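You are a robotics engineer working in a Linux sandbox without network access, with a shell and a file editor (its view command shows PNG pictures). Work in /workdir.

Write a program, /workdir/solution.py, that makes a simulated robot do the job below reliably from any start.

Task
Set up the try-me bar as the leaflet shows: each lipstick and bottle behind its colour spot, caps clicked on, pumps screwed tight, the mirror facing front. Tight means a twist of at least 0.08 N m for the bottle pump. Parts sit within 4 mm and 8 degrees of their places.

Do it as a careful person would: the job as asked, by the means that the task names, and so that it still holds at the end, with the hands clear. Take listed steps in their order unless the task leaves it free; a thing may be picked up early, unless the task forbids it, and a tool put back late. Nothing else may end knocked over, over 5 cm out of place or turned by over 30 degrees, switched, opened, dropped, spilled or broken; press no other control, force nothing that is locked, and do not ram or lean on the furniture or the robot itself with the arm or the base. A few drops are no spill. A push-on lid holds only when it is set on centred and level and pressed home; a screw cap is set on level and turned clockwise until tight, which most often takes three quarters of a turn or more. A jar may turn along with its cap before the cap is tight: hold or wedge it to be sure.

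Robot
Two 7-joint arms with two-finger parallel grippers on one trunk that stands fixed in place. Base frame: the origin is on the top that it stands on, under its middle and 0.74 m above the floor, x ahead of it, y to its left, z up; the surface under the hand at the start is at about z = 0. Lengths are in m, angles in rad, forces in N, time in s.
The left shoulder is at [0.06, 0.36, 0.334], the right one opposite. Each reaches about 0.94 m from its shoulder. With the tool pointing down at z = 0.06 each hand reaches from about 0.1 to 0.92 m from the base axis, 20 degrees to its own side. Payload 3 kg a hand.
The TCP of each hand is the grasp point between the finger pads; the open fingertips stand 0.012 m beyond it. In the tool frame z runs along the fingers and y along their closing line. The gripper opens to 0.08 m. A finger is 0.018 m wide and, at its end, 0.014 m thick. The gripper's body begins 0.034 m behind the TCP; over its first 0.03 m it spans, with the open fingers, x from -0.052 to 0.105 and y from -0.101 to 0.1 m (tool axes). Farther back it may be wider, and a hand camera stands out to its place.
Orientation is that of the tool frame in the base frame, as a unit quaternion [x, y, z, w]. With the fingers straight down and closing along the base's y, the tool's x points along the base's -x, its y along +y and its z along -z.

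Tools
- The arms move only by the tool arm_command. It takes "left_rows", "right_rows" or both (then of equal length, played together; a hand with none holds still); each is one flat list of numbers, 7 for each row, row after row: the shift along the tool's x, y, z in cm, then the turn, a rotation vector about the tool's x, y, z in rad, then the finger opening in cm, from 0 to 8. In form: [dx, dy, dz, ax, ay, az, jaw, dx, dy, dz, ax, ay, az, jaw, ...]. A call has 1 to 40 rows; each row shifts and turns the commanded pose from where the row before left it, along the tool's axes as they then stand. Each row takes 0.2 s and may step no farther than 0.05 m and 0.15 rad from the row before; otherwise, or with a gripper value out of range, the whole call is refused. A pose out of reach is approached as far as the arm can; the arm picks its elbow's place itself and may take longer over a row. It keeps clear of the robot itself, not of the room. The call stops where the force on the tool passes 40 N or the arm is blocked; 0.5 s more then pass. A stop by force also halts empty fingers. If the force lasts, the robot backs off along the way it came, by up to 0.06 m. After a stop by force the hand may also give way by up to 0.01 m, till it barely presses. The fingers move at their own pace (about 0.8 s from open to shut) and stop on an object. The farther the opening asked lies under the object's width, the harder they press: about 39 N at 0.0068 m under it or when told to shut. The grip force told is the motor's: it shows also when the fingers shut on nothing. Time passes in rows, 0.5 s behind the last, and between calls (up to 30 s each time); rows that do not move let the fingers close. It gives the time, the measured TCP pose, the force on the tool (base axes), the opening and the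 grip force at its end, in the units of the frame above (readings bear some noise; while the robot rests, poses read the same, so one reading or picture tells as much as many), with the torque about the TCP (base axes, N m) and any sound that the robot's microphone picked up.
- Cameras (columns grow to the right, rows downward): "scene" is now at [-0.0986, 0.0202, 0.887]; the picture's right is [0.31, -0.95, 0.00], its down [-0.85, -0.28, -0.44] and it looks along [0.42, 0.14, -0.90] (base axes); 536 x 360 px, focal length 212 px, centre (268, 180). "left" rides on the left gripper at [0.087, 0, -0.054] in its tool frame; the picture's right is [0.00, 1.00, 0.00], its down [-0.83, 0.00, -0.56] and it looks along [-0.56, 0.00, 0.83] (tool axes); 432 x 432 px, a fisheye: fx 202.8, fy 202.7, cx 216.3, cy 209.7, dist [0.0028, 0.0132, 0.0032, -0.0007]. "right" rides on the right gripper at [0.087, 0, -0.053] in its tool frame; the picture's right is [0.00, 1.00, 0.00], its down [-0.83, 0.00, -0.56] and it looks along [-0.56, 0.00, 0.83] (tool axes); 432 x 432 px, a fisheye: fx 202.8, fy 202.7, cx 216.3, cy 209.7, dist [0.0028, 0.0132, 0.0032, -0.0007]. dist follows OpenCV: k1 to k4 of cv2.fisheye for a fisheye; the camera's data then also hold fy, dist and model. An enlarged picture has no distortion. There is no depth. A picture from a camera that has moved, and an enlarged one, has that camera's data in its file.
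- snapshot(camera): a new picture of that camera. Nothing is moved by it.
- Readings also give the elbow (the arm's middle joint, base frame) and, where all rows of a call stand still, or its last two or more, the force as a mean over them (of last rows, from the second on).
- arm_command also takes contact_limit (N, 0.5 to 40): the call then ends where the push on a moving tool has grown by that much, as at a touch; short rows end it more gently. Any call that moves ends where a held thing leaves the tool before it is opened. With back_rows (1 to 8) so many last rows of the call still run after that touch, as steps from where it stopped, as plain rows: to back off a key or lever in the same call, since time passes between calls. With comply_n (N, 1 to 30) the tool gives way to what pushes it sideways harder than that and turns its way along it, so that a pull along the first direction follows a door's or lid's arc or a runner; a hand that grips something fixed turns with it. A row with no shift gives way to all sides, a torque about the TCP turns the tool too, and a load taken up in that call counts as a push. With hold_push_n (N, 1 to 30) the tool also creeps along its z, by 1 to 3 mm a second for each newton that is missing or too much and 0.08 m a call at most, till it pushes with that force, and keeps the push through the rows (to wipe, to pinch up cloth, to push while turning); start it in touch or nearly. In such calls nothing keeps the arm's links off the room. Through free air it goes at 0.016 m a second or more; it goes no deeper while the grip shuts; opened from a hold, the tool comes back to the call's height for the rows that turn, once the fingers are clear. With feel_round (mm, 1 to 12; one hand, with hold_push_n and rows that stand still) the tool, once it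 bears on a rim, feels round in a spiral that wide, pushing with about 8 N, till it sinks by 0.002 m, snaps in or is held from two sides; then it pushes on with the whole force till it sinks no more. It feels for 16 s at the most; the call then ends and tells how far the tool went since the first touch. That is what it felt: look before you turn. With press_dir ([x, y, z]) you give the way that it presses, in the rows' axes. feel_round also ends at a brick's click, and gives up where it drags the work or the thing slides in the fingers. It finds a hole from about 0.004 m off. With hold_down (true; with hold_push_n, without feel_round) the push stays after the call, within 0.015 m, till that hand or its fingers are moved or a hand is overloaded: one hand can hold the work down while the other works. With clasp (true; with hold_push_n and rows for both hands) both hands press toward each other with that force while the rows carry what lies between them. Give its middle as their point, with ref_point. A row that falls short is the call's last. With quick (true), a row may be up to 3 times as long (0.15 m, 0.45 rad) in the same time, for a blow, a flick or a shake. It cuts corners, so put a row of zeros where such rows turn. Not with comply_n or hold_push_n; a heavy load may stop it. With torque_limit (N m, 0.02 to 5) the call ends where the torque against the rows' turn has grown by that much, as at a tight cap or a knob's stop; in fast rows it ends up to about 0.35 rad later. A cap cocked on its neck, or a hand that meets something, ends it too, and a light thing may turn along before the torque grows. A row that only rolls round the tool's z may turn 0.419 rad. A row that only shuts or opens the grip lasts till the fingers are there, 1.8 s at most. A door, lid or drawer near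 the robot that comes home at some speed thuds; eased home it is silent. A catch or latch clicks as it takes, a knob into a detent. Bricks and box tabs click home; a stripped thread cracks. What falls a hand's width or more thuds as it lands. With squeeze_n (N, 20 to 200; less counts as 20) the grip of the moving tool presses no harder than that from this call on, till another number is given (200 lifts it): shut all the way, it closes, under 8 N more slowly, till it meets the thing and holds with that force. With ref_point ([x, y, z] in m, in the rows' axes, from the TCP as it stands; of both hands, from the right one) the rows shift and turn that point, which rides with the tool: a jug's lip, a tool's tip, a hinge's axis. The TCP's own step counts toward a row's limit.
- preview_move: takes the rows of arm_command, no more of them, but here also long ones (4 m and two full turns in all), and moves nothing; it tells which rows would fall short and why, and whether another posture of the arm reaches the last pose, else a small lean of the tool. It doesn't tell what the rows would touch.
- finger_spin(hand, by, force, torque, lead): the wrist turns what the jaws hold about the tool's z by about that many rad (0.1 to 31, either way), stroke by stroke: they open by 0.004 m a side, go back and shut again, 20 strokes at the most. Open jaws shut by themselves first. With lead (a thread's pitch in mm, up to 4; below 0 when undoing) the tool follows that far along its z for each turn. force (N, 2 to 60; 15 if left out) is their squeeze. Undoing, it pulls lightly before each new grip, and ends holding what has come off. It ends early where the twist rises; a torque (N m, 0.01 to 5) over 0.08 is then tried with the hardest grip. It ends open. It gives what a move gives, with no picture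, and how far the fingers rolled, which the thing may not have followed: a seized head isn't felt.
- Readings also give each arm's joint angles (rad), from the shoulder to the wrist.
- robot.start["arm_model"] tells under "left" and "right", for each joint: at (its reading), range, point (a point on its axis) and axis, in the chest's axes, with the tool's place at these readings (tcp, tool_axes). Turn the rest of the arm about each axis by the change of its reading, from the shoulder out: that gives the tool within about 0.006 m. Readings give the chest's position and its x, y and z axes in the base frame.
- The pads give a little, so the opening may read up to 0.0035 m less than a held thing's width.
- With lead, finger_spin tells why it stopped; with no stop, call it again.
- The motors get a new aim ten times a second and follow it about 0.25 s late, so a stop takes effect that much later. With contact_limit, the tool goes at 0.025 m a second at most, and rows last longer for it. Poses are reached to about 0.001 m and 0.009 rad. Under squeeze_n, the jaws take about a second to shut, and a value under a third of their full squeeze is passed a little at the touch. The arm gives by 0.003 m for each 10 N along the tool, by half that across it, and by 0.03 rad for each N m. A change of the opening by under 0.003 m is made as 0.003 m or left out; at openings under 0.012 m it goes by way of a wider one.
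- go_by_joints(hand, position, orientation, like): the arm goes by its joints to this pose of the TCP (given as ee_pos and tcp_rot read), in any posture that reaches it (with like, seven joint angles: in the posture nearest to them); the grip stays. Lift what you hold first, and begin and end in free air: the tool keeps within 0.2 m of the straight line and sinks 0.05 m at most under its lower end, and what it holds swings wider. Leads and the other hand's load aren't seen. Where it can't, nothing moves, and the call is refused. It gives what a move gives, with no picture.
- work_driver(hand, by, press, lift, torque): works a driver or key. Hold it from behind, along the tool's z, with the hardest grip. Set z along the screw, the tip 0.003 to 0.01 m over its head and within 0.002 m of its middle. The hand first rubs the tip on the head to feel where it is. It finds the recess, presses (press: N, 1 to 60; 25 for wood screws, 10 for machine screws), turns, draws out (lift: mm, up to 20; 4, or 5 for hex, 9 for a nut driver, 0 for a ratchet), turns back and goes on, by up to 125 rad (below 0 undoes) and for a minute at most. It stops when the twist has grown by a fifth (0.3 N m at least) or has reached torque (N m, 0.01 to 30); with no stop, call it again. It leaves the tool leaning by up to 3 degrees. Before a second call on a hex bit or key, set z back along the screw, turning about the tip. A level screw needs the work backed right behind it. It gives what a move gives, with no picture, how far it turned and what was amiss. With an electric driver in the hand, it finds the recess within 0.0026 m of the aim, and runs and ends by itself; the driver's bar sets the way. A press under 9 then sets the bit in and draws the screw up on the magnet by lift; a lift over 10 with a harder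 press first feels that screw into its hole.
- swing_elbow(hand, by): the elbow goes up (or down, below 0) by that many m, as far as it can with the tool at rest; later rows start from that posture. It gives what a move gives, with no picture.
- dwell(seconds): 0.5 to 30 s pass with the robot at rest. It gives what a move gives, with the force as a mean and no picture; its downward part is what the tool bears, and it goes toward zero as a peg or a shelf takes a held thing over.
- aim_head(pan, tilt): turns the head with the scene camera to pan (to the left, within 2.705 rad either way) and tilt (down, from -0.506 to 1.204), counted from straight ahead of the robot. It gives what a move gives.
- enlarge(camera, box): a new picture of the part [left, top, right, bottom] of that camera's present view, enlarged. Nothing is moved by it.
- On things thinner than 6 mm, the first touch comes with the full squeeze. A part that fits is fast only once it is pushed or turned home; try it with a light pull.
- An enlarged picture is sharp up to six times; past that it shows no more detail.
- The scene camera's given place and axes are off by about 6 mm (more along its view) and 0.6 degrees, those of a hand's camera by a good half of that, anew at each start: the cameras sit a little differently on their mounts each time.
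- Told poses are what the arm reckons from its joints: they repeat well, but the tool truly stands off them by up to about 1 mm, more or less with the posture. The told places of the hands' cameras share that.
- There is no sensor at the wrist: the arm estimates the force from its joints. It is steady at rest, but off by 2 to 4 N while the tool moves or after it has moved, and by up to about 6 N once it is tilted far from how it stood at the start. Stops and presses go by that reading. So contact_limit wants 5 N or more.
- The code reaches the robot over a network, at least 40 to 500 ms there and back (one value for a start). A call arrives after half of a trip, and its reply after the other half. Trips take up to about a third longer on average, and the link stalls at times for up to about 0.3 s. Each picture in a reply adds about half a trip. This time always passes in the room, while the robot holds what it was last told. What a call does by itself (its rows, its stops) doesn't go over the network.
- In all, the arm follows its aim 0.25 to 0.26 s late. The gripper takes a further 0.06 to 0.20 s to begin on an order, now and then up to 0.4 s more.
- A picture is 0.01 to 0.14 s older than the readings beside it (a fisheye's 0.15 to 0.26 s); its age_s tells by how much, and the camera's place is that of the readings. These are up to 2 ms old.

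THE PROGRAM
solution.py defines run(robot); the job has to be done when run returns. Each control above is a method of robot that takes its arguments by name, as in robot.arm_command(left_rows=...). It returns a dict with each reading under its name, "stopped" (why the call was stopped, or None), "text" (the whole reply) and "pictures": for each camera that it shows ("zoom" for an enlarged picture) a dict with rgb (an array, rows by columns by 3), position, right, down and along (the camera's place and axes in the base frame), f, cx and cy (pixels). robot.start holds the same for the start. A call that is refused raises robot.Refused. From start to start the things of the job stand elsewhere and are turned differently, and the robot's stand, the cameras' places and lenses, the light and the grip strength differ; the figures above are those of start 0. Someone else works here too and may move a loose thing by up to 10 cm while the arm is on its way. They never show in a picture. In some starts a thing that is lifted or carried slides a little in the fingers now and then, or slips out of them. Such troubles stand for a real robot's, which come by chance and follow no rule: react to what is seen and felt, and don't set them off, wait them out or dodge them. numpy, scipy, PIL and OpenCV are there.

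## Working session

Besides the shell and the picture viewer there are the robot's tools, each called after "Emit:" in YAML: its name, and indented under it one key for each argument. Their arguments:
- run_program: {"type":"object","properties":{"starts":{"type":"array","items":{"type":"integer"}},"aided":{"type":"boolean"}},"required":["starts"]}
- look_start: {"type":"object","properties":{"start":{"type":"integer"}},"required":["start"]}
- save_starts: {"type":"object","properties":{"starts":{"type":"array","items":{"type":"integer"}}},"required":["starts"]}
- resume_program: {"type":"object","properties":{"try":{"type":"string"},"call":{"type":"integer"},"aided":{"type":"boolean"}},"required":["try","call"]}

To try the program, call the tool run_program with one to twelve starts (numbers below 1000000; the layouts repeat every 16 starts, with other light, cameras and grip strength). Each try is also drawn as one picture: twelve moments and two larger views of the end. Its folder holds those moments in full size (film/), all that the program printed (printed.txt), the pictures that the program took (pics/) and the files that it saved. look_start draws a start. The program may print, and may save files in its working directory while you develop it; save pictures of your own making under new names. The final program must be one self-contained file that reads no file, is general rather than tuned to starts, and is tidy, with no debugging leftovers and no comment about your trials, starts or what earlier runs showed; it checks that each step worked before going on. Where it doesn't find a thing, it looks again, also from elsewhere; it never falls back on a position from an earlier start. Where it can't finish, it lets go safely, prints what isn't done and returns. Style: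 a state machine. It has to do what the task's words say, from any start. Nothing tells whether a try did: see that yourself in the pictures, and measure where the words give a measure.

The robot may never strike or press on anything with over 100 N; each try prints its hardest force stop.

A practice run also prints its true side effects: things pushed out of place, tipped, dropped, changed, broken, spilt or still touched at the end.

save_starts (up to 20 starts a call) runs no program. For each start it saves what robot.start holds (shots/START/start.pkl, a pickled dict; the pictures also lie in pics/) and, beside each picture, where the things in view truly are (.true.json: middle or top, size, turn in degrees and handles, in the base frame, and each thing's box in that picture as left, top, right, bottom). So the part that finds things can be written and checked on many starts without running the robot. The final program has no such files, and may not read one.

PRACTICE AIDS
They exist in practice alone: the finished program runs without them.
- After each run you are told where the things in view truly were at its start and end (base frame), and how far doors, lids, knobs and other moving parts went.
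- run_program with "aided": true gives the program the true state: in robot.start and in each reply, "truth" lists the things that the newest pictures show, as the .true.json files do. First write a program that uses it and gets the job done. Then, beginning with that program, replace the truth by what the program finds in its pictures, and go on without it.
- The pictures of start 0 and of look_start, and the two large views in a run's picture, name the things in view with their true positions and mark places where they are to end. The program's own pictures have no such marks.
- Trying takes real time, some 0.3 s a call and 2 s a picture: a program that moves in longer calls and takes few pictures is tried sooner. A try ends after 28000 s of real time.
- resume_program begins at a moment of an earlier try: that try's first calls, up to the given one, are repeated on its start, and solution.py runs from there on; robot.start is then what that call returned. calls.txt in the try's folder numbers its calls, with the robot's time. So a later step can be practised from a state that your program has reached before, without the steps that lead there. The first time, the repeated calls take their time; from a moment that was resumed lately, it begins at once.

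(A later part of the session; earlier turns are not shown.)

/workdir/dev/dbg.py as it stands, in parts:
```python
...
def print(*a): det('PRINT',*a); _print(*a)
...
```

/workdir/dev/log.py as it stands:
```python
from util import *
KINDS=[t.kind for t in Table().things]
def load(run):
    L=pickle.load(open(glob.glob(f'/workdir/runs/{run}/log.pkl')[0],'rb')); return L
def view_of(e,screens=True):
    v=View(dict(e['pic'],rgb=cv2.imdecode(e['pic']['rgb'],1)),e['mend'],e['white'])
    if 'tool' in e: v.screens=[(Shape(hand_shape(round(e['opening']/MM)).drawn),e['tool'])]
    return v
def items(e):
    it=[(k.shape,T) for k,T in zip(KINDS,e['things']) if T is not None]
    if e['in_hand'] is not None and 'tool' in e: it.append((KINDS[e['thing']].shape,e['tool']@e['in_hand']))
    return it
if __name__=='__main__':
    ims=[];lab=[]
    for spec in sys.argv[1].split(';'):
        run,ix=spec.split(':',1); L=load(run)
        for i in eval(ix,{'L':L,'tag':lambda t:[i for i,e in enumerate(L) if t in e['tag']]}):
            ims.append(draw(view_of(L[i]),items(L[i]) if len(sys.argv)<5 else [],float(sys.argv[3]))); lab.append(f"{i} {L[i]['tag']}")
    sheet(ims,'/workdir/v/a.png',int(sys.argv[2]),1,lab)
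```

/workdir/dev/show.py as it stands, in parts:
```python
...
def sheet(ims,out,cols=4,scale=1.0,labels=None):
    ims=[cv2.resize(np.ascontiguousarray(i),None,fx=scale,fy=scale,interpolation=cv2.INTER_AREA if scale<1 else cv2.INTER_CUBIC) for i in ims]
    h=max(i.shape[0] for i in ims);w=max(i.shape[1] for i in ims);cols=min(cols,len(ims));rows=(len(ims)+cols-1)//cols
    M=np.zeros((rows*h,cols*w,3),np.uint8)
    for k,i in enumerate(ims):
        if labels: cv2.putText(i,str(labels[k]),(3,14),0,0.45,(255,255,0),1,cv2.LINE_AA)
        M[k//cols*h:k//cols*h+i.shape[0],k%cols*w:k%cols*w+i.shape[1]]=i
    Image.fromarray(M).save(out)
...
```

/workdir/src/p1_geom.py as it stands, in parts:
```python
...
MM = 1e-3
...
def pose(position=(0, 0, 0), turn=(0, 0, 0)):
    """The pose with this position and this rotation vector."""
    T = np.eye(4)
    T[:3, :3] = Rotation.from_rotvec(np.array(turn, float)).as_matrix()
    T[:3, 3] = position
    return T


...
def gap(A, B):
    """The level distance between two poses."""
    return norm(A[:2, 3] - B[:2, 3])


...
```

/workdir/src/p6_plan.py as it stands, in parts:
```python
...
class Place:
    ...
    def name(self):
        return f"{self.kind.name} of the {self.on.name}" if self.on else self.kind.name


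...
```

Emit:
run_program:
  starts: [16,17,18,19,20,24,25,30]
  aided: true

```text
start 16: the program ran to its end; ended at 961 s after 440 calls; force stops 0; side effects: none; picture: runs/022_start16/film.png
truly, at the start (base frame, m): try-me bar middle [0.369, 0.036, 0.016], turned -95.0 degrees; ruby tester lipstick middle [0.454, 0.269, 0.035], turned -114.0 degrees; coral tester lipstick middle [0.334, 0.216, 0.035], turned -17.0 degrees; petal tester lipstick middle [0.386, 0.258, 0.035], turned -124.0 degrees; plum tester lipstick middle [0.253, 0.235, 0.035], turned -99.0 degrees; buff tester bottle middle [0.543, -0.147, 0.037], turned -104.0 degrees; pecan tester bottle middle [0.318, -0.178, 0.037], turned 139.0 degrees; tester mirror middle [0.416, 0.469, 0.067], turned -95.0 degrees; swab pot middle [0.607, -0.157, 0.039], turned 51.0 degrees; lipstick cap middle [0.248, 0.11, 0.021], turned 140.0 degrees; lipstick cap middle [0.215, 0.054, 0.021], turned 85.0 degrees; lipstick cap middle [0.25, -0.031, 0.021], turned 82.0 degrees; bottle pump middle [0.185, -0.155, 0.052], turned -52.0 degrees; bottle pump middle [0.224, -0.206, 0.052], turned -52.0 degrees; try-me bar leaflet middle [0.589, 0.127, 0.133], turned -90.0 degrees; mirror rest middle [0.413, 0.469, 0.011], turned -95.0 degrees
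truly, at the end (base frame, m): try-me bar middle [0.369, 0.036, 0.016], turned -95.0 degrees; coral tester lipstick middle [0.334, 0.216, 0.035], turned -17.0 degrees; petal tester lipstick middle [0.386, 0.258, 0.035], turned -124.0 degrees; plum tester lipstick middle [0.253, 0.235, 0.035], turned -99.0 degrees; buff tester bottle middle [0.418, 0.145, 0.047], turned -94.0 degrees; pecan tester bottle middle [0.412, 0.079, 0.047], turned -95.0 degrees; tester mirror middle [0.416, 0.469, 0.067], turned -95.0 degrees; swab pot middle [0.547, -0.2, 0.018], turned 124.0 degrees; lipstick cap middle [0.248, 0.11, 0.021], turned 140.0 degrees; lipstick cap middle [0.241, 0.038, 0.011], turned 59.0 degrees; lipstick cap middle [0.248, -0.025, 0.021], turned 81.0 degrees; lipstick cap middle [0.186, -0.031, 0.021], turned 84.0 degrees; bottle pump middle [0.225, -0.051, 0.014], turned -62.0 degrees; bottle pump middle [0.448, -0.152, 0.014], turned -96.0 degrees; pump holder middle [0.205, -0.181, 0.028], turned -52.0 degrees; try-me bar leaflet middle [0.589, 0.127, 0.133], turned -90.0 degrees
DROP swab pot row 7 of 9 [('swab ', [0.547, -0.2, 0.018], 90)]
DROP pump row 6 of 8 [('bottl', [0.448, -0.152, 0.014], 93)]
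DROP pump row 11 of 13 [('lipst', [0.248, -0.025, 0.021], 0), ('bottl', [0.225, -0.051, 0.014], 93)]
DROP cap row 2 of 4 [('lipst', [0.241, 0.038, 0.011], 90)]
Traceback (most recent call last):
  File "solution.py", line 1764, in run
    JOB[0]=Job(robot); JOB[0].run()
                       ~~~~~~~~~~^^
  File "solution.py", line 1219, in run
    state = getattr(self, state.name.lower())()
  File "solution.py", line 1734, in g
    try: r=f(self,*a,**k); return r
           ~^^^^^^^^^^^^^
  File "solution.py", line 1668, in survey
    next(p for p in j.places if p.kind is th.kind and not p.thing and p.setbacks<50 and (p.on is None or p.on.done)).setbacks=99
    ~~~~^^^^^^^^^^^^^^^^^^^^^^^^^^^^^^^^^^^^^^^^^^^^^^^^^^^^^^^^^^^^^^^^^^^^^^^^^^^^^^^^^^^^^^^^^^^^^^^^^^^^^^^^^^^^
StopIteration

start 17: the program ran to its end; ended at 1714 s after 894 calls; force stops 0; side effects: none; picture: runs/022_start17/film.png
truly, at the start (base frame, m): try-me bar middle [0.366, 0.098, 0.016], turned -84.0 degrees; ruby tester lipstick middle [0.382, 0.364, 0.035], turned -84.0 degrees; coral tester lipstick middle [0.287, 0.307, 0.035], turned -119.0 degrees; petal tester lipstick middle [0.391, 0.298, 0.035], turned -73.0 degrees; plum tester lipstick middle [0.259, 0.361, 0.035], turned -73.0 degrees; buff tester bottle middle [0.354, -0.248, 0.037], turned -114.0 degrees; pecan tester bottle middle [0.389, -0.18, 0.037], turned -83.0 degrees; tester mirror middle [0.315, 0.497, 0.067], turned -121.0 degrees; swab pot middle [0.514, -0.15, 0.039], turned 26.0 degrees; lipstick cap middle [0.182, 0.128, 0.021], turned 80.0 degrees; lipstick cap middle [0.204, 0.047, 0.021], turned 81.0 degrees; lipstick cap middle [0.245, 0.03, 0.021], turned 93.0 degrees; lipstick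 cap middle [0.185, -0.014, 0.021], turned 86.0 degrees; bottle pump middle [0.203, -0.122, 0.052], turned -71.0 degrees; bottle pump middle [0.224, -0.182, 0.052], turned -71.0 degrees; try-me bar leaflet middle [0.595, 0.136, 0.133], turned -96.0 degrees
truly, at the end (base frame, m): try-me bar middle [0.366, 0.098, 0.016], turned -84.0 degrees; ruby tester lipstick middle [0.328, 0.193, 0.051], turned -84.0 degrees; coral tester lipstick middle [0.335, 0.128, 0.051], turned 96.0 degrees; petal tester lipstick middle [0.354, 0.289, 0.01], turned -75.0 degrees; plum tester lipstick middle [0.242, 0.376, 0.035], turned -84.0 degrees; buff tester bottle middle [0.394, 0.213, 0.047], turned -84.0 degrees; pecan tester bottle middle [0.401, 0.147, 0.047], turned -84.0 degrees; tester mirror middle [0.26, 0.542, 0.016], turned -121.0 degrees; swab pot middle [0.418, -0.011, 0.051], turned -14.0 degrees; lipstick cap middle [0.243, 0.065, 0.011], turned -96.0 degrees; lipstick cap middle [0.271, 0.099, 0.011], turned 96.0 degrees; lipstick cap middle [0.245, 0.028, 0.021], turned 96.0 degrees; lipstick cap middle [0.185, -0.014, 0.021], turned 86.0 degrees; bottle pump middle [0.278, -0.047, 0.044], turned -60.0 degrees; bottle pump middle [0.34, -0.018, 0.045], turned -156.0 degrees
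DROP pump row 5 of 7 [('bottl', [0.278, -0.047, 0.044], 180)]
DROP pump row 11 of 13 [('bottl', [0.34, -0.018, 0.045], 96)]
DROP swab pot row 11 of 12 [('swab ', [0.418, -0.011, 0.051], 0)]
DROP mirror row 14 of 16 [('teste', [0.26, 0.542, 0.016], 102)]
DROP petal lipstick row 4 of 6 [('petal', [0.354, 0.289, 0.01], 90)]
choose: the plum lipstick is not in sight, or not in reach
choose: the plum lipstick is not in sight, or not in reach
choose: the plum lipstick is not in sight, or not in reach
DROP cap row 6 of 8 [('lipst', [0.243, 0.065, 0.011], 90)]
DROP cap row 7 of 9 [('lipst', [0.271, 0.099, 0.011], 90)]
Not done: pump of the buff bottle, pump of the pecan bottle, petal lipstick, plum lipstick, cap of the ruby lipstick, cap of the coral lipstick, cap of the petal lipstick, cap of the plum lipstick

start 18: the program ran to its end; ended at 2164 s after 915 calls; force stops 0; side effects: none; picture: runs/022_start18/film.png
truly, at the start (base frame, m): try-me bar middle [0.367, 0.031, 0.016], turned -92.0 degrees; ruby tester lipstick middle [0.367, 0.223, 0.035], turned -55.0 degrees; coral tester lipstick middle [0.257, 0.253, 0.035], turned 59.0 degrees; petal tester lipstick middle [0.428, 0.292, 0.035], turned -92.0 degrees; plum tester lipstick middle [0.28, 0.316, 0.035], turned 85.0 degrees; buff tester bottle middle [0.431, -0.309, 0.037], turned -75.0 degrees; pecan tester bottle middle [0.386, -0.162, 0.037], turned -82.0 degrees; tester mirror middle [0.446, 0.42, 0.067], turned -121.0 degrees; swab pot middle [0.508, -0.232, 0.039], turned 117.0 degrees; lipstick cap middle [0.194, 0.139, 0.021], turned 113.0 degrees; lipstick cap middle [0.217, 0.064, 0.021], turned 76.0 degrees; lipstick cap middle [0.218, 0.018, 0.021], turned 88.0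 degrees; lipstick cap middle [0.161, -0.02, 0.021], turned -48.0 degrees; bottle pump middle [0.279, -0.209, 0.052], turned -114.0 degrees; bottle pump middle [0.253, -0.267, 0.052], turned -114.0 degrees; try-me bar leaflet middle [0.586, 0.115, 0.133], turned -85.0 degrees
truly, at the end (base frame, m): try-me bar middle [0.367, 0.031, 0.016], turned -92.0 degrees; ruby tester lipstick middle [0.352, 0.213, 0.035], turned -15.0 degrees; coral tester lipstick middle [0.339, 0.065, 0.051], turned 178.0 degrees; petal tester lipstick middle [0.445, 0.288, 0.01], turned 51.0 degrees; plum tester lipstick middle [0.335, -0.066, 0.051], turned -2.0 degrees; buff tester bottle middle [0.411, 0.142, 0.047], turned 178.0 degrees; pecan tester bottle middle [0.381, -0.135, 0.038], turned -86.0 degrees; tester mirror middle [0.422, 0.248, 0.015], turned 151.0 degrees; swab pot middle [0.468, -0.228, 0.018], turned 172.0 degrees; lipstick cap middle [0.194, 0.139, 0.021], turned 113.0 degrees; lipstick cap middle [0.266, 0.028, 0.011], turned 166.0 degrees; lipstick cap middle [0.218, 0.018, 0.021], turned 88.0 degrees; lipstick cap middle [0.242, -0.02, 0.011], turned -69.0 degrees; bottle pump middle [0.4, 0.017, 0.046], turned -75.0 degrees; bottle pump middle [0.253, -0.267, 0.052], turned -114.0 degrees
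carry: the right hand has lost what it held
choose: the pecan bottle is not in sight, or not in reach
choose: the pecan bottle is not in sight, or not in reach
choose: the pecan bottle is not in sight, or not in reach
DROP pump row 8 of 10 [('bottl', [0.4, 0.017, 0.046], 93)]
DROP swab pot row 5 of 7 [('swab ', [0.468, -0.228, 0.018], 90)]
DROP mirror row 5 of 7 [('ruby ', [0.352, 0.213, 0.035], 0), ('petal', [0.445, 0.288, 0.01], 91), ('teste', [0.422, 0.248, 0.015], 101)]
choose: the ruby lipstick is not in sight, or not in reach
choose: the ruby lipstick is not in sight, or not in reach
choose: the ruby lipstick is not in sight, or not in reach
DROP cap row 9 of 11 [('lipst', [0.242, -0.02, 0.011], 90)]
DROP cap row 9 of 11 [('lipst', [0.266, 0.028, 0.011], 90)]
Not done: pecan bottle, pump of the buff bottle, pump of the pecan bottle, swab pot, mirror, ruby lipstick, petal lipstick, cap of the ruby lipstick, cap of the coral lipstick, cap of the petal lipstick, cap of the plum lipstick

start 19: the program ran to its end; ended at 966 s after 439 calls; force stops 0; side effects: none; picture: runs/022_start19/film.png
truly, at the start (base frame, m): try-me bar middle [0.35, 0.051, 0.016], turned -87.0 degrees; ruby tester lipstick middle [0.242, 0.251, 0.035], turned -95.0 degrees; coral tester lipstick middle [0.2, 0.199, 0.035], turned -167.0 degrees; petal tester lipstick middle [0.291, 0.26, 0.035], turned 40.0 degrees; plum tester lipstick middle [0.274, 0.346, 0.035], turned -51.0 degrees; buff tester bottle middle [0.35, -0.312, 0.037], turned -110.0 degrees; pecan tester bottle middle [0.359, -0.145, 0.037], turned -80.0 degrees; tester mirror middle [0.392, 0.463, 0.067], turned -94.0 degrees; swab pot middle [0.545, -0.166, 0.039], turned 125.0 degrees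; lipstick cap middle [0.143, 0.128, 0.021], turned 42.0 degrees; lipstick cap middle [0.216, 0.109, 0.021], turned 92.0 degrees; lipstick cap middle [0.183, 0.039, 0.021], turned 67.0 degrees; lipstick cap middle [0.203, -0.005, 0.021], turned 87.0 degrees; bottle pump middle [0.274, -0.15, 0.052], turned -87.0 degrees; bottle pump middle [0.278, -0.214, 0.052], turned -87.0 degrees; mirror rest middle [0.389, 0.463, 0.011], turned -94.0 degrees
truly, at the end (base frame, m): try-me bar middle [0.35, 0.051, 0.016], turned -87.0 degrees; ruby tester lipstick middle [0.242, 0.251, 0.035], turned -95.0 degrees; coral tester lipstick middle [0.2, 0.199, 0.035], turned -167.0 degrees; petal tester lipstick middle [0.291, 0.26, 0.035], turned 40.0 degrees; plum tester lipstick middle [0.274, 0.346, 0.035], turned -51.0 degrees; buff tester bottle middle [0.384, 0.164, 0.047], turned -87.0 degrees; pecan tester bottle middle [0.388, 0.099, 0.047], turned 93.0 degrees; tester mirror middle [0.41, 0.27, 0.035], turned -178.0 degrees; swab pot middle [0.455, -0.101, 0.018], turned 20.0 degrees; lipstick cap middle [0.143, 0.128, 0.021], turned 42.0 degrees; lipstick cap middle [0.216, 0.109, 0.021], turned 92.0 degrees; lipstick cap middle [0.183, 0.039, 0.021], turned 67.0 degrees; lipstick cap middle [0.203, -0.005, 0.021], turned 87.0 degrees; bottle pump middle [0.292, 0.033, 0.045], turned 149.0 degrees; bottle pump middle [0.36, -0.166, 0.014], turned 103.0 degrees; try-me bar leaflet middle [0.566, 0.129, 0.133], turned -88.0 degrees
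DROP pump row 9 of 11 [('bottl', [0.292, 0.033, 0.045], 91)]
DROP pump row 10 of 12 [('bottl', [0.36, -0.166, 0.014], 93)]
DROP swab pot row 5 of 7 [('swab ', [0.455, -0.101, 0.018], 90)]
DROP mirror row 11 of 13 [('teste', [0.41, 0.27, 0.035], 90)]
Traceback (most recent call last):
  File "solution.py", line 1764, in run
    JOB[0]=Job(robot); JOB[0].run()
                       ~~~~~~~~~~^^
  File "solution.py", line 1219, in run
    state = getattr(self, state.name.lower())()
  File "solution.py", line 1734, in g
    try: r=f(self,*a,**k); return r
           ~^^^^^^^^^^^^^
  File "solution.py", line 1668, in survey
    next(p for p in j.places if p.kind is th.kind and not p.thing and p.setbacks<50 and (p.on is None or p.on.done)).setbacks=99
    ~~~~^^^^^^^^^^^^^^^^^^^^^^^^^^^^^^^^^^^^^^^^^^^^^^^^^^^^^^^^^^^^^^^^^^^^^^^^^^^^^^^^^^^^^^^^^^^^^^^^^^^^^^^^^^^^
StopIteration

start 20: the program ran to its end; ended at 2153 s after 1130 calls; force stops 0; side effects: none; picture: runs/022_start20/film.png
truly, at the start (base frame, m): try-me bar middle [0.35, -0.01, 0.016], turned -111.0 degrees; ruby tester lipstick middle [0.332, 0.275, 0.035], turned 94.0 degrees; coral tester lipstick middle [0.148, 0.077, 0.035], turned -130.0 degrees; petal tester lipstick middle [0.268, 0.183, 0.035], turned -60.0 degrees; plum tester lipstick middle [0.155, 0.145, 0.035], turned -63.0 degrees; buff tester bottle middle [0.321, -0.366, 0.037], turned -93.0 degrees; pecan tester bottle middle [0.439, -0.21, 0.037], turned -72.0 degrees; tester mirror middle [0.43, 0.274, 0.067], turned -81.0 degrees; swab pot middle [0.455, -0.301, 0.039], turned 84.0 degrees; lipstick cap middle [0.2, 0.14, 0.021], turned 97.0 degrees; lipstick cap middle [0.189, 0.018, 0.021], turned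 -136.0 degrees; lipstick cap middle [0.148, -0.045, 0.021], turned 97.0 degrees; lipstick cap middle [0.171, -0.098, 0.021], turned 178.0 degrees; bottle pump middle [0.285, -0.214, 0.052], turned -98.0 degrees; bottle pump middle [0.276, -0.278, 0.052], turned -98.0 degrees; try-me bar leaflet middle [0.593, 0.026, 0.133], turned -91.0 degrees
truly, at the end (base frame, m): try-me bar middle [0.35, -0.01, 0.016], turned -111.0 degrees; ruby tester lipstick middle [0.36, 0.093, 0.051], turned 68.0 degrees; coral tester lipstick middle [0.548, -0.485, 0.035], turned -21.0 degrees; petal tester lipstick middle [0.541, -0.332, 0.035], turned 159.0 degrees; plum tester lipstick middle [0.249, -0.023, 0.035], turned -34.0 degrees; buff tester bottle middle [0.428, 0.08, 0.047], turned -111.0 degrees; pecan tester bottle middle [0.404, 0.019, 0.047], turned -112.0 degrees; tester mirror middle [0.476, 0.281, 0.018], turned 169.0 degrees; swab pot middle [0.337, -0.238, 0.018], turned 17.0 degrees; lipstick cap middle [0.2, 0.14, 0.021], turned 97.0 degrees; lipstick cap middle [0.243, 0.146, 0.011], turned -142.0 degrees; lipstick cap middle [0.194, -0.074, 0.021], turned 99.0 degrees; lipstick cap middle [0.285, 0.149, 0.021], turned -122.0 degrees; bottle pump middle [0.317, -0.017, 0.037], turned -30.0 degrees; bottle pump middle [0.387, -0.109, 0.046], turned -128.0 degrees
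DROP buff bottle row 2 of 4 []
DROP pump row 5 of 7 [('bottl', [0.317, -0.017, 0.037], 85)]
DROP pump row 11 of 13 [('bottl', [0.387, -0.109, 0.046], 94)]
DROP swab pot row 6 of 8 []
DROP swab pot row 6 of 8 [('swab ', [0.337, -0.238, 0.018], 90)]
DROP mirror row 8 of 10 [('teste', [0.476, 0.281, 0.018], 95)]
DROP ruby lipstick row 2 of 4 []
DROP plum lipstick row 9 of 11 [('plum ', [0.249, -0.023, 0.035], 0)]
DROP cap row 8 of 10 [('lipst', [0.243, 0.146, 0.011], 90)]
reach: the cap is not where it should be
DROP cap row 10 of 12 [('lipst', [0.285, 0.149, 0.021], 0)]
choose: the coral lipstick is not in sight, or not in reach
choose: the coral lipstick is not in sight, or not in reach
choose: the coral lipstick is not in sight, or not in reach
Not done: pump of the buff bottle, pump of the pecan bottle, swab pot, mirror, coral lipstick, petal lipstick, plum lipstick, cap of the ruby lipstick, cap of the coral lipstick, cap of the petal lipstick, cap of the plum lipstick

start 24: the program ran to its end; ended at 1741 s after 905 calls; force stops 0; side effects: none; picture: runs/022_start24/film.png
truly, at the start (base frame, m): try-me bar middle [0.391, 0.019, 0.016], turned -87.0 degrees; ruby tester lipstick middle [0.435, 0.333, 0.035], turned -43.0 degrees; coral tester lipstick middle [0.339, 0.219, 0.035], turned -108.0 degrees; petal tester lipstick middle [0.446, 0.216, 0.035], turned -60.0 degrees; plum tester lipstick middle [0.247, 0.215, 0.035], turned -66.0 degrees; buff tester bottle middle [0.407, -0.254, 0.037], turned -88.0 degrees; pecan tester bottle middle [0.41, -0.195, 0.037], turned -61.0 degrees; tester mirror middle [0.307, 0.444, 0.067], turned -68.0 degrees; swab pot middle [0.506, -0.217, 0.039], turned 93.0 degrees; lipstick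 cap middle [0.198, 0.107, 0.021], turned 113.0 degrees; lipstick cap middle [0.2, -0.005, 0.021], turned 118.0 degrees; lipstick cap middle [0.246, 0.064, 0.021], turned -1.0 degrees; lipstick cap middle [0.243, -0.132, 0.021], turned 121.0 degrees; bottle pump middle [0.283, -0.199, 0.052], turned -64.0 degrees; bottle pump middle [0.311, -0.257, 0.052], turned -64.0 degrees; try-me bar leaflet middle [0.606, 0.051, 0.133], turned -87.0 degrees
truly, at the end (base frame, m): try-me bar middle [0.391, 0.019, 0.016], turned -87.0 degrees; ruby tester lipstick middle [0.487, 0.43, 0.035], turned -87.0 degrees; coral tester lipstick middle [0.361, 0.05, 0.051], turned 3.0 degrees; plum tester lipstick middle [0.415, -0.24, 0.01], turned 108.0 degrees; buff tester bottle middle [0.424, 0.133, 0.047], turned -87.0 degrees; pecan tester bottle middle [0.428, 0.068, 0.047], turned -176.0 degrees; tester mirror middle [0.437, 0.226, 0.02], turned -87.0 degrees; swab pot middle [0.403, -0.144, 0.018], turned -88.0 degrees; lipstick cap middle [0.198, 0.107, 0.021], turned 113.0 degrees; lipstick cap middle [0.2, -0.005, 0.021], turned 118.0 degrees; lipstick cap middle [0.361, 0.05, 0.073], turned -1.0 degrees; lipstick cap middle [0.243, -0.132, 0.021], turned 121.0 degrees; bottle pump middle [0.373, 0.15, 0.046], turned 25.0 degrees; bottle pump middle [0.469, -0.204, 0.014], turned -70.0 degrees
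DROP pump row 12 of 14 [('bottl', [0.373, 0.15, 0.046], 93)]
DROP plum lipstick row 6 of 8 [('plum ', [0.27, 0.158, 0.035], 0)]
DROP pump row 5 of 7 [('bottl', [0.469, -0.204, 0.014], 93)]
DROP swab pot row 5 of 7 [('plum ', [0.415, -0.24, 0.01], 90), ('swab ', [0.403, -0.144, 0.018], 90)]
DROP mirror row 10 of 12 [('teste', [0.437, 0.226, 0.02], 80)]
DROP ruby lipstick row 5 of 7 [('ruby ', [0.457, 0.374, 0.035], 0)]
choose: the ruby lipstick is not in sight, or not in reach
choose: the ruby lipstick is not in sight, or not in reach
choose: the ruby lipstick is not in sight, or not in reach
DROP cap row 10 of 11 [('lipst', [0.361, 0.05, 0.074], 0)]
Not done: pump of the buff bottle, pump of the pecan bottle, swab pot, mirror, ruby lipstick, petal lipstick, plum lipstick, cap of the ruby lipstick, cap of the petal lipstick, cap of the plum lipstick

start 25: the program ran to its end; ended at 2588 s after 1358 calls; force stops 0; side effects: none; picture: runs/022_start25/film.png
truly, at the start (base frame, m): try-me bar middle [0.348, -0.021, 0.016], turned -112.0 degrees; ruby tester lipstick middle [0.463, 0.182, 0.035], turned -105.0 degrees; coral tester lipstick middle [0.188, 0.167, 0.035], turned -126.0 degrees; petal tester lipstick middle [0.301, 0.236, 0.035], turned 13.0 degrees; plum tester lipstick middle [0.364, 0.215, 0.035], turned -58.0 degrees; buff tester bottle middle [0.441, -0.337, 0.037], turned -131.0 degrees; pecan tester bottle middle [0.356, -0.251, 0.037], turned -74.0 degrees; tester mirror middle [0.375, 0.389, 0.067], turned -82.0 degrees; swab pot middle [0.449, -0.241, 0.039], turned 87.0 degrees; lipstick cap middle [0.108, -0.036, 0.021], turned 66.0 degrees; lipstick cap middle [0.172, -0.093, 0.021], turned 99.0 degrees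; lipstick cap middle [0.194, 0.033, 0.021], turned 169.0 degrees; lipstick cap middle [0.167, -0.015, 0.021], turned 136.0 degrees; bottle pump middle [0.283, -0.265, 0.052], turned -93.0 degrees; bottle pump middle [0.28, -0.329, 0.052], turned -93.0 degrees; try-me bar leaflet middle [0.592, -0.046, 0.133], turned -90.0 degrees
truly, at the end (base frame, m): try-me bar middle [0.348, -0.021, 0.016], turned -112.0 degrees; ruby tester lipstick middle [0.359, 0.081, 0.051], turned 69.0 degrees; coral tester lipstick middle [0.334, 0.019, 0.051], turned -22.0 degrees; petal tester lipstick middle [0.31, -0.042, 0.051], turned 158.0 degrees; plum tester lipstick middle [0.286, -0.103, 0.051], turned -112.0 degrees; buff tester bottle middle [0.426, 0.068, 0.047], turned -112.0 degrees; pecan tester bottle middle [0.402, 0.008, 0.047], turned -111.0 degrees; tester mirror middle [0.371, 0.39, 0.067], turned -82.0 degrees; swab pot middle [0.371, -0.213, 0.018], turned 89.0 degrees; lipstick cap middle [0.334, 0.019, 0.073], turned -152.0 degrees; lipstick cap middle [0.286, -0.103, 0.073], turned -40.0 degrees; lipstick cap middle [0.251, 0.03, 0.011], turned -127.0 degrees; lipstick cap middle [0.31, -0.042, 0.073], turned -78.0 degrees; bottle pump middle [0.39, -0.04, 0.076], turned -32.0 degrees; bottle pump middle [0.28, -0.329, 0.052], turned -93.0 degrees
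DROP pecan bottle row 11 of 13 [('pecan', [0.402, 0.008, 0.047], 0)]
DROP pump row 10 of 12 [('bottl', [0.39, -0.04, 0.076], 180)]
choose: the pump is not in sight, or not in reach
choose: the pump is not in sight, or not in reach
choose: the pump is not in sight, or not in reach
DROP swab pot row 11 of 13 [('swab ', [0.371, -0.213, 0.018], 90)]
DROP mirror row 6 of 7 [('teste', [0.371, 0.389, 0.067], 0)]
DROP mirror row 6 of 7 []
choose: the mirror is not in sight, or not in reach
choose: the mirror is not in sight, or not in reach
choose: the mirror is not in sight, or not in reach
seat: the coral lipstick does not go down into its place
DROP coral lipstick row 10 of 12 [('coral', [0.459, -0.22, 0.035], 0)]
DROP cap row 7 of 9 [('lipst', [0.233, 0.045, 0.021], 0)]
DROP cap row 3 of 5 [('lipst', [0.251, 0.03, 0.011], 90)]
Not done: pump of the buff bottle, pump of the pecan bottle, swab pot, mirror, cap of the ruby lipstick

start 30: the program ran to its end; ended at 1227 s after 641 calls; force stops 0; side effects: none; picture: runs/022_start30/film.png
truly, at the start (base frame, m): try-me bar middle [0.367, 0.017, 0.016], turned -92.0 degrees; ruby tester lipstick middle [0.386, 0.346, 0.035], turned -88.0 degrees; coral tester lipstick middle [0.276, 0.275, 0.035], turned -138.0 degrees; petal tester lipstick middle [0.302, 0.2, 0.035], turned 51.0 degrees; plum tester lipstick middle [0.38, 0.261, 0.035], turned 74.0 degrees; buff tester bottle middle [0.412, -0.261, 0.037], turned -90.0 degrees; pecan tester bottle middle [0.394, -0.172, 0.037], turned -86.0 degrees; tester mirror middle [0.426, 0.443, 0.067], turned -94.0 degrees; swab pot middle [0.523, -0.137, 0.039], turned -84.0 degrees; bottle pump middle [0.323, -0.178, 0.052], turned -108.0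 degrees; bottle pump middle [0.303, -0.239, 0.052], turned -108.0 degrees; try-me bar leaflet middle [0.611, 0.114, 0.133], turned -94.0 degrees; pump holder middle [0.313, -0.208, 0.028], turned -108.0 degrees; broad security case middle [0.445, -0.39, 0.038], turned -86.0 degrees; tall security case middle [0.335, -0.41, 0.054], turned -84.0 degrees; slim security case middle [0.445, -0.495, 0.046], turned -98.0 degrees
truly, at the end (base frame, m): try-me bar middle [0.367, 0.017, 0.016], turned -92.0 degrees; ruby tester lipstick middle [0.327, 0.257, 0.01], turned -37.0 degrees; coral tester lipstick middle [0.272, 0.276, 0.035], turned -135.0 degrees; petal tester lipstick middle [0.302, 0.2, 0.035], turned 51.0 degrees; plum tester lipstick middle [0.419, 0.25, 0.01], turned 77.0 degrees; buff tester bottle middle [0.411, 0.128, 0.047], turned 178.0 degrees; pecan tester bottle middle [0.409, 0.062, 0.047], turned 89.0 degrees; tester mirror middle [0.42, 0.546, 0.047], turned 86.0 degrees; swab pot middle [0.581, -0.206, 0.018], turned -141.0 degrees; lipstick cap middle [0.161, 0.082, 0.021], turned -74.0 degrees; lipstick cap middle [0.246, 0.085, 0.021], turned 62.0 degrees; lipstick cap middle [0.247, 0.033, 0.021], turned 74.0 degrees; lipstick cap middle [0.192, -0.063, 0.021], turned 114.0 degrees; bottle pump middle [0.388, 0.02, 0.06], turned 120.0 degrees; bottle pump middle [0.303, -0.239, 0.052], turned -108.0 degrees; mirror rest middle [0.423, 0.442, 0.011], turned -93.0 degrees
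DROP buff bottle row 6 of 8 [('buff ', [0.411, -0.214, 0.037], 0)]
DROP pump row 6 of 8 [('bottl', [0.388, 0.02, 0.06], 119)]
choose: the pump is not in sight, or not in reach
choose: the pump is not in sight, or not in reach
choose: the pump is not in sight, or not in reach
DROP swab pot row 4 of 6 [('swab ', [0.581, -0.206, 0.018], 90)]
DROP mirror row 5 of 7 [('teste', [0.42, 0.546, 0.047], 101)]
DROP ruby lipstick row 10 of 12 [('ruby ', [0.327, 0.257, 0.01], 90), ('coral', [0.272, 0.276, 0.035], 0), ('plum ', [0.419, 0.25, 0.01], 90), ('lipst', [0.161, 0.082, 0.021], 0)]
Traceback (most recent call last):
  File "solution.py", line 1764, in run
    JOB[0]=Job(robot); JOB[0].run()
                       ~~~~~~~~~~^^
  File "solution.py", line 1219, in run
    state = getattr(self, state.name.lower())()
  File "solution.py", line 1734, in g
    try: r=f(self,*a,**k); return r
           ~^^^^^^^^^^^^^
  File "solution.py", line 1668, in survey
    next(p for p in j.places if p.kind is th.kind and not p.thing and p.setbacks<50 and (p.on is None or p.on.done)).setbacks=99
    ~~~~^^^^^^^^^^^^^^^^^^^^^^^^^^^^^^^^^^^^^^^^^^^^^^^^^^^^^^^^^^^^^^^^^^^^^^^^^^^^^^^^^^^^^^^^^^^^^^^^^^^^^^^^^^^^
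StopIteration
```

```bash
cd /workdir/dev; cat > cases.py <<'E'
from crop import *
# collects the fallen-thing cases in small pickles
os.makedirs('/workdir/dev/cases',exist_ok=True)
for run in sorted(glob.glob(f'/workdir/runs/{sys.argv[1]}')):
    run=run.split('/')[-1]; L=load(run)
    for i,e in enumerate(L):
        for t in e.get('fallen',[]):
            j=i
            while L[j]['tag']!='survey/survey': j-=1
            k=j
            while L[k-1]['tag'].startswith('survey') and 'views_round' not in L[k-1]['tag'] and L[k-1]['tag']!='survey/survey': k-=1
            sv=[x for x in L[k:j+1] if 'backdrop' not in x['tag']]; cl=[x for x in L if x.get('target') is t]
            pickle.dump(dict(truth=t,survey=sv,close=cl,all=[u for x in L[:i+12] for u in x.get('fallen',[])]),open(f"/workdir/dev/cases/{run[:3]}_{run[9:]}_{i:03d}_{t['name'].split()[-1]}.pkl",'wb'))
            th=cl[0]['things'] if cl else None
            ks=[n for n,K in enumerate(KINDS) if K.name.split()[-1]==t['name'].split()[-1] and (K.name.split()[0] in t['name'])]
            print(run,i,t['name'][:14],t['centre'],t['tilt'],len(sv),len(cl),'found', th and [None if th[n] is None else int(gap(th[n],pose(t['centre']))/MM) for n in ks])
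E
python3 cases.py "022*"
```

```text
022_start16 46 swab pot [0.547, -0.2, 0.018] 90 12 4 found [None]
022_start16 72 bottle pump [0.448, -0.152, 0.014] 93 12 4 found [263, None]
022_start16 91 bottle pump [0.225, -0.051, 0.014] 93 11 4 found [None, None]
022_start16 111 lipstick cap [0.241, 0.038, 0.011] 90 12 4 found [69, 72, 88, None]
022_start17 52 bottle pump [0.278, -0.047, 0.044] 180 12 4 found [None, 146]
022_start17 72 bottle pump [0.34, -0.018, 0.045] 96 12 4 found [None, None]
022_start17 91 swab pot [0.418, -0.011, 0.051] 0 11 4 found [1]
022_start17 113 tester mirror [0.26, 0.542, 0.016] 102 12 2 found [None]
022_start17 137 petal tester l [0.354, 0.289, 0.01] 90 12 4 found [None]
022_start17 206 lipstick cap [0.243, 0.065, 0.011] 90 12 4 found [38, 43, None, 98]
022_start17 226 lipstick cap [0.271, 0.099, 0.011] 90 12 4 found [76, None, None, 142]
022_start18 100 bottle pump [0.4, 0.017, 0.046] 93 12 4 found [319, None]
022_start18 120 swab pot [0.468, -0.228, 0.018] 90 12 4 found [None]
022_start18 140 petal tester l [0.445, 0.288, 0.01] 91 12 4 found [None]
022_start18 144 tester mirror [0.422, 0.248, 0.015] 101 12 4 found [None]
022_start18 223 lipstick cap [0.242, -0.02, 0.011] 90 11 4 found [44, 87, None, 166]
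022_start18 243 lipstick cap [0.266, 0.028, 0.011] 90 12 4 found [47, None, None, 132]
022_start19 52 bottle pump [0.292, 0.033, 0.045] 91 12 4 found [247, None]
022_start19 72 bottle pump [0.36, -0.166, 0.014] 93 12 4 found [None, None]
022_start19 91 swab pot [0.455, -0.101, 0.018] 90 11 4 found [None]
022_start19 111 tester mirror [0.41, 0.27, 0.035] 90 12 4 found [253]
022_start20 68 bottle pump [0.317, -0.017, 0.037] 85 12 4 found [263, None]
022_start20 87 bottle pump [0.387, -0.109, 0.046] 94 11 4 found [None, None]
022_start20 123 swab pot [0.337, -0.238, 0.018] 90 12 4 found [None]
022_start20 143 tester mirror [0.476, 0.281, 0.018] 95 12 4 found [None]
022_start20 184 plum tester li [0.249, -0.023, 0.035] 0 11 4 found [0]
022_start20 214 lipstick cap [0.243, 0.146, 0.011] 90 12 4 found [212, 42, None, 253]
022_start20 248 lipstick cap [0.285, 0.149, 0.021] 0 11 4 found [357, 84, 240, 1]
022_start24 52 bottle pump [0.373, 0.15, 0.046] 93 12 4 found [411, None]
022_start24 72 plum tester li [0.27, 0.158, 0.035] 0 12 4 found [0]
022_start24 96 bottle pump [0.469, -0.204, 0.014] 93 11 4 found [None, None]
022_start24 116 plum tester li [0.415, -0.24, 0.01] 90 12 4 found [None]
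022_start24 120 swab pot [0.403, -0.144, 0.018] 90 12 4 found [None]
022_start24 141 tester mirror [0.437, 0.226, 0.02] 80 12 4 found [None]
022_start24 161 ruby tester li [0.457, 0.374, 0.035] 0 12 4 found [0]
022_start24 230 lipstick cap [0.361, 0.05, 0.074] 0 12 4 found [216, 169, 1, 172]
022_start25 45 pecan tester b [0.402, 0.008, 0.047] 0 12 4 found [1]
022_start25 71 bottle pump [0.39, -0.04, 0.076] 180 12 4 found [309, None]
022_start25 129 swab pot [0.371, -0.213, 0.018] 90 12 4 found [None]
022_start25 149 tester mirror [0.371, 0.389, 0.067] 0 12 4 found [1]
022_start25 252 coral tester l [0.459, -0.22, 0.035] 0 12 4 found [0]
022_start25 283 lipstick cap [0.233, 0.045, 0.021] 0 12 4 found [148, 2, 89, 151]
022_start25 303 lipstick cap [0.251, 0.03, 0.011] 90 11 4 found [156, None, 95, 146]
022_start30 46 buff tester bo [0.411, -0.214, 0.037] 0 12 4 found [0]
022_start30 72 bottle pump [0.388, 0.02, 0.06] 119 12 4 found [None, 272]
022_start30 131 swab pot [0.581, -0.206, 0.018] 90 12 4 found [None]
022_start30 151 tester mirror [0.42, 0.546, 0.047] 101 12 4 found [None]
022_start30 170 ruby tester li [0.327, 0.257, 0.01] 90 11 4 found [None]
022_start30 174 coral tester l [0.272, 0.276, 0.035] 0 11 3 found [3]
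```

```bash
cd /workdir/dev; cat > cs.py <<'E'
from crop import *
ims=[];lab=[]
for f in sorted(glob.glob(f'cases/{sys.argv[1]}.pkl'))+sorted(glob.glob(f'cases/{sys.argv[2]}.pkl')):
    c=pickle.load(open(f,'rb'))
    for e in c['close'][::3][:2] if len(c['close'])>3 else c['close'][:2]:
        v=view_of(e); ims.append(cv2.resize(np.uint8(v.rgb)[::-1,::-1] if 0 else np.uint8(v.rgb),(240,240),interpolation=cv2.INTER_AREA)); lab.append(f[10:16]+f" t{c['truth']['tilt']}")
sheet(ims,'/workdir/v/a.png',8,1,lab)
E
python3 cs.py "*mirror" "*pump"
```

```text
(no output)
```

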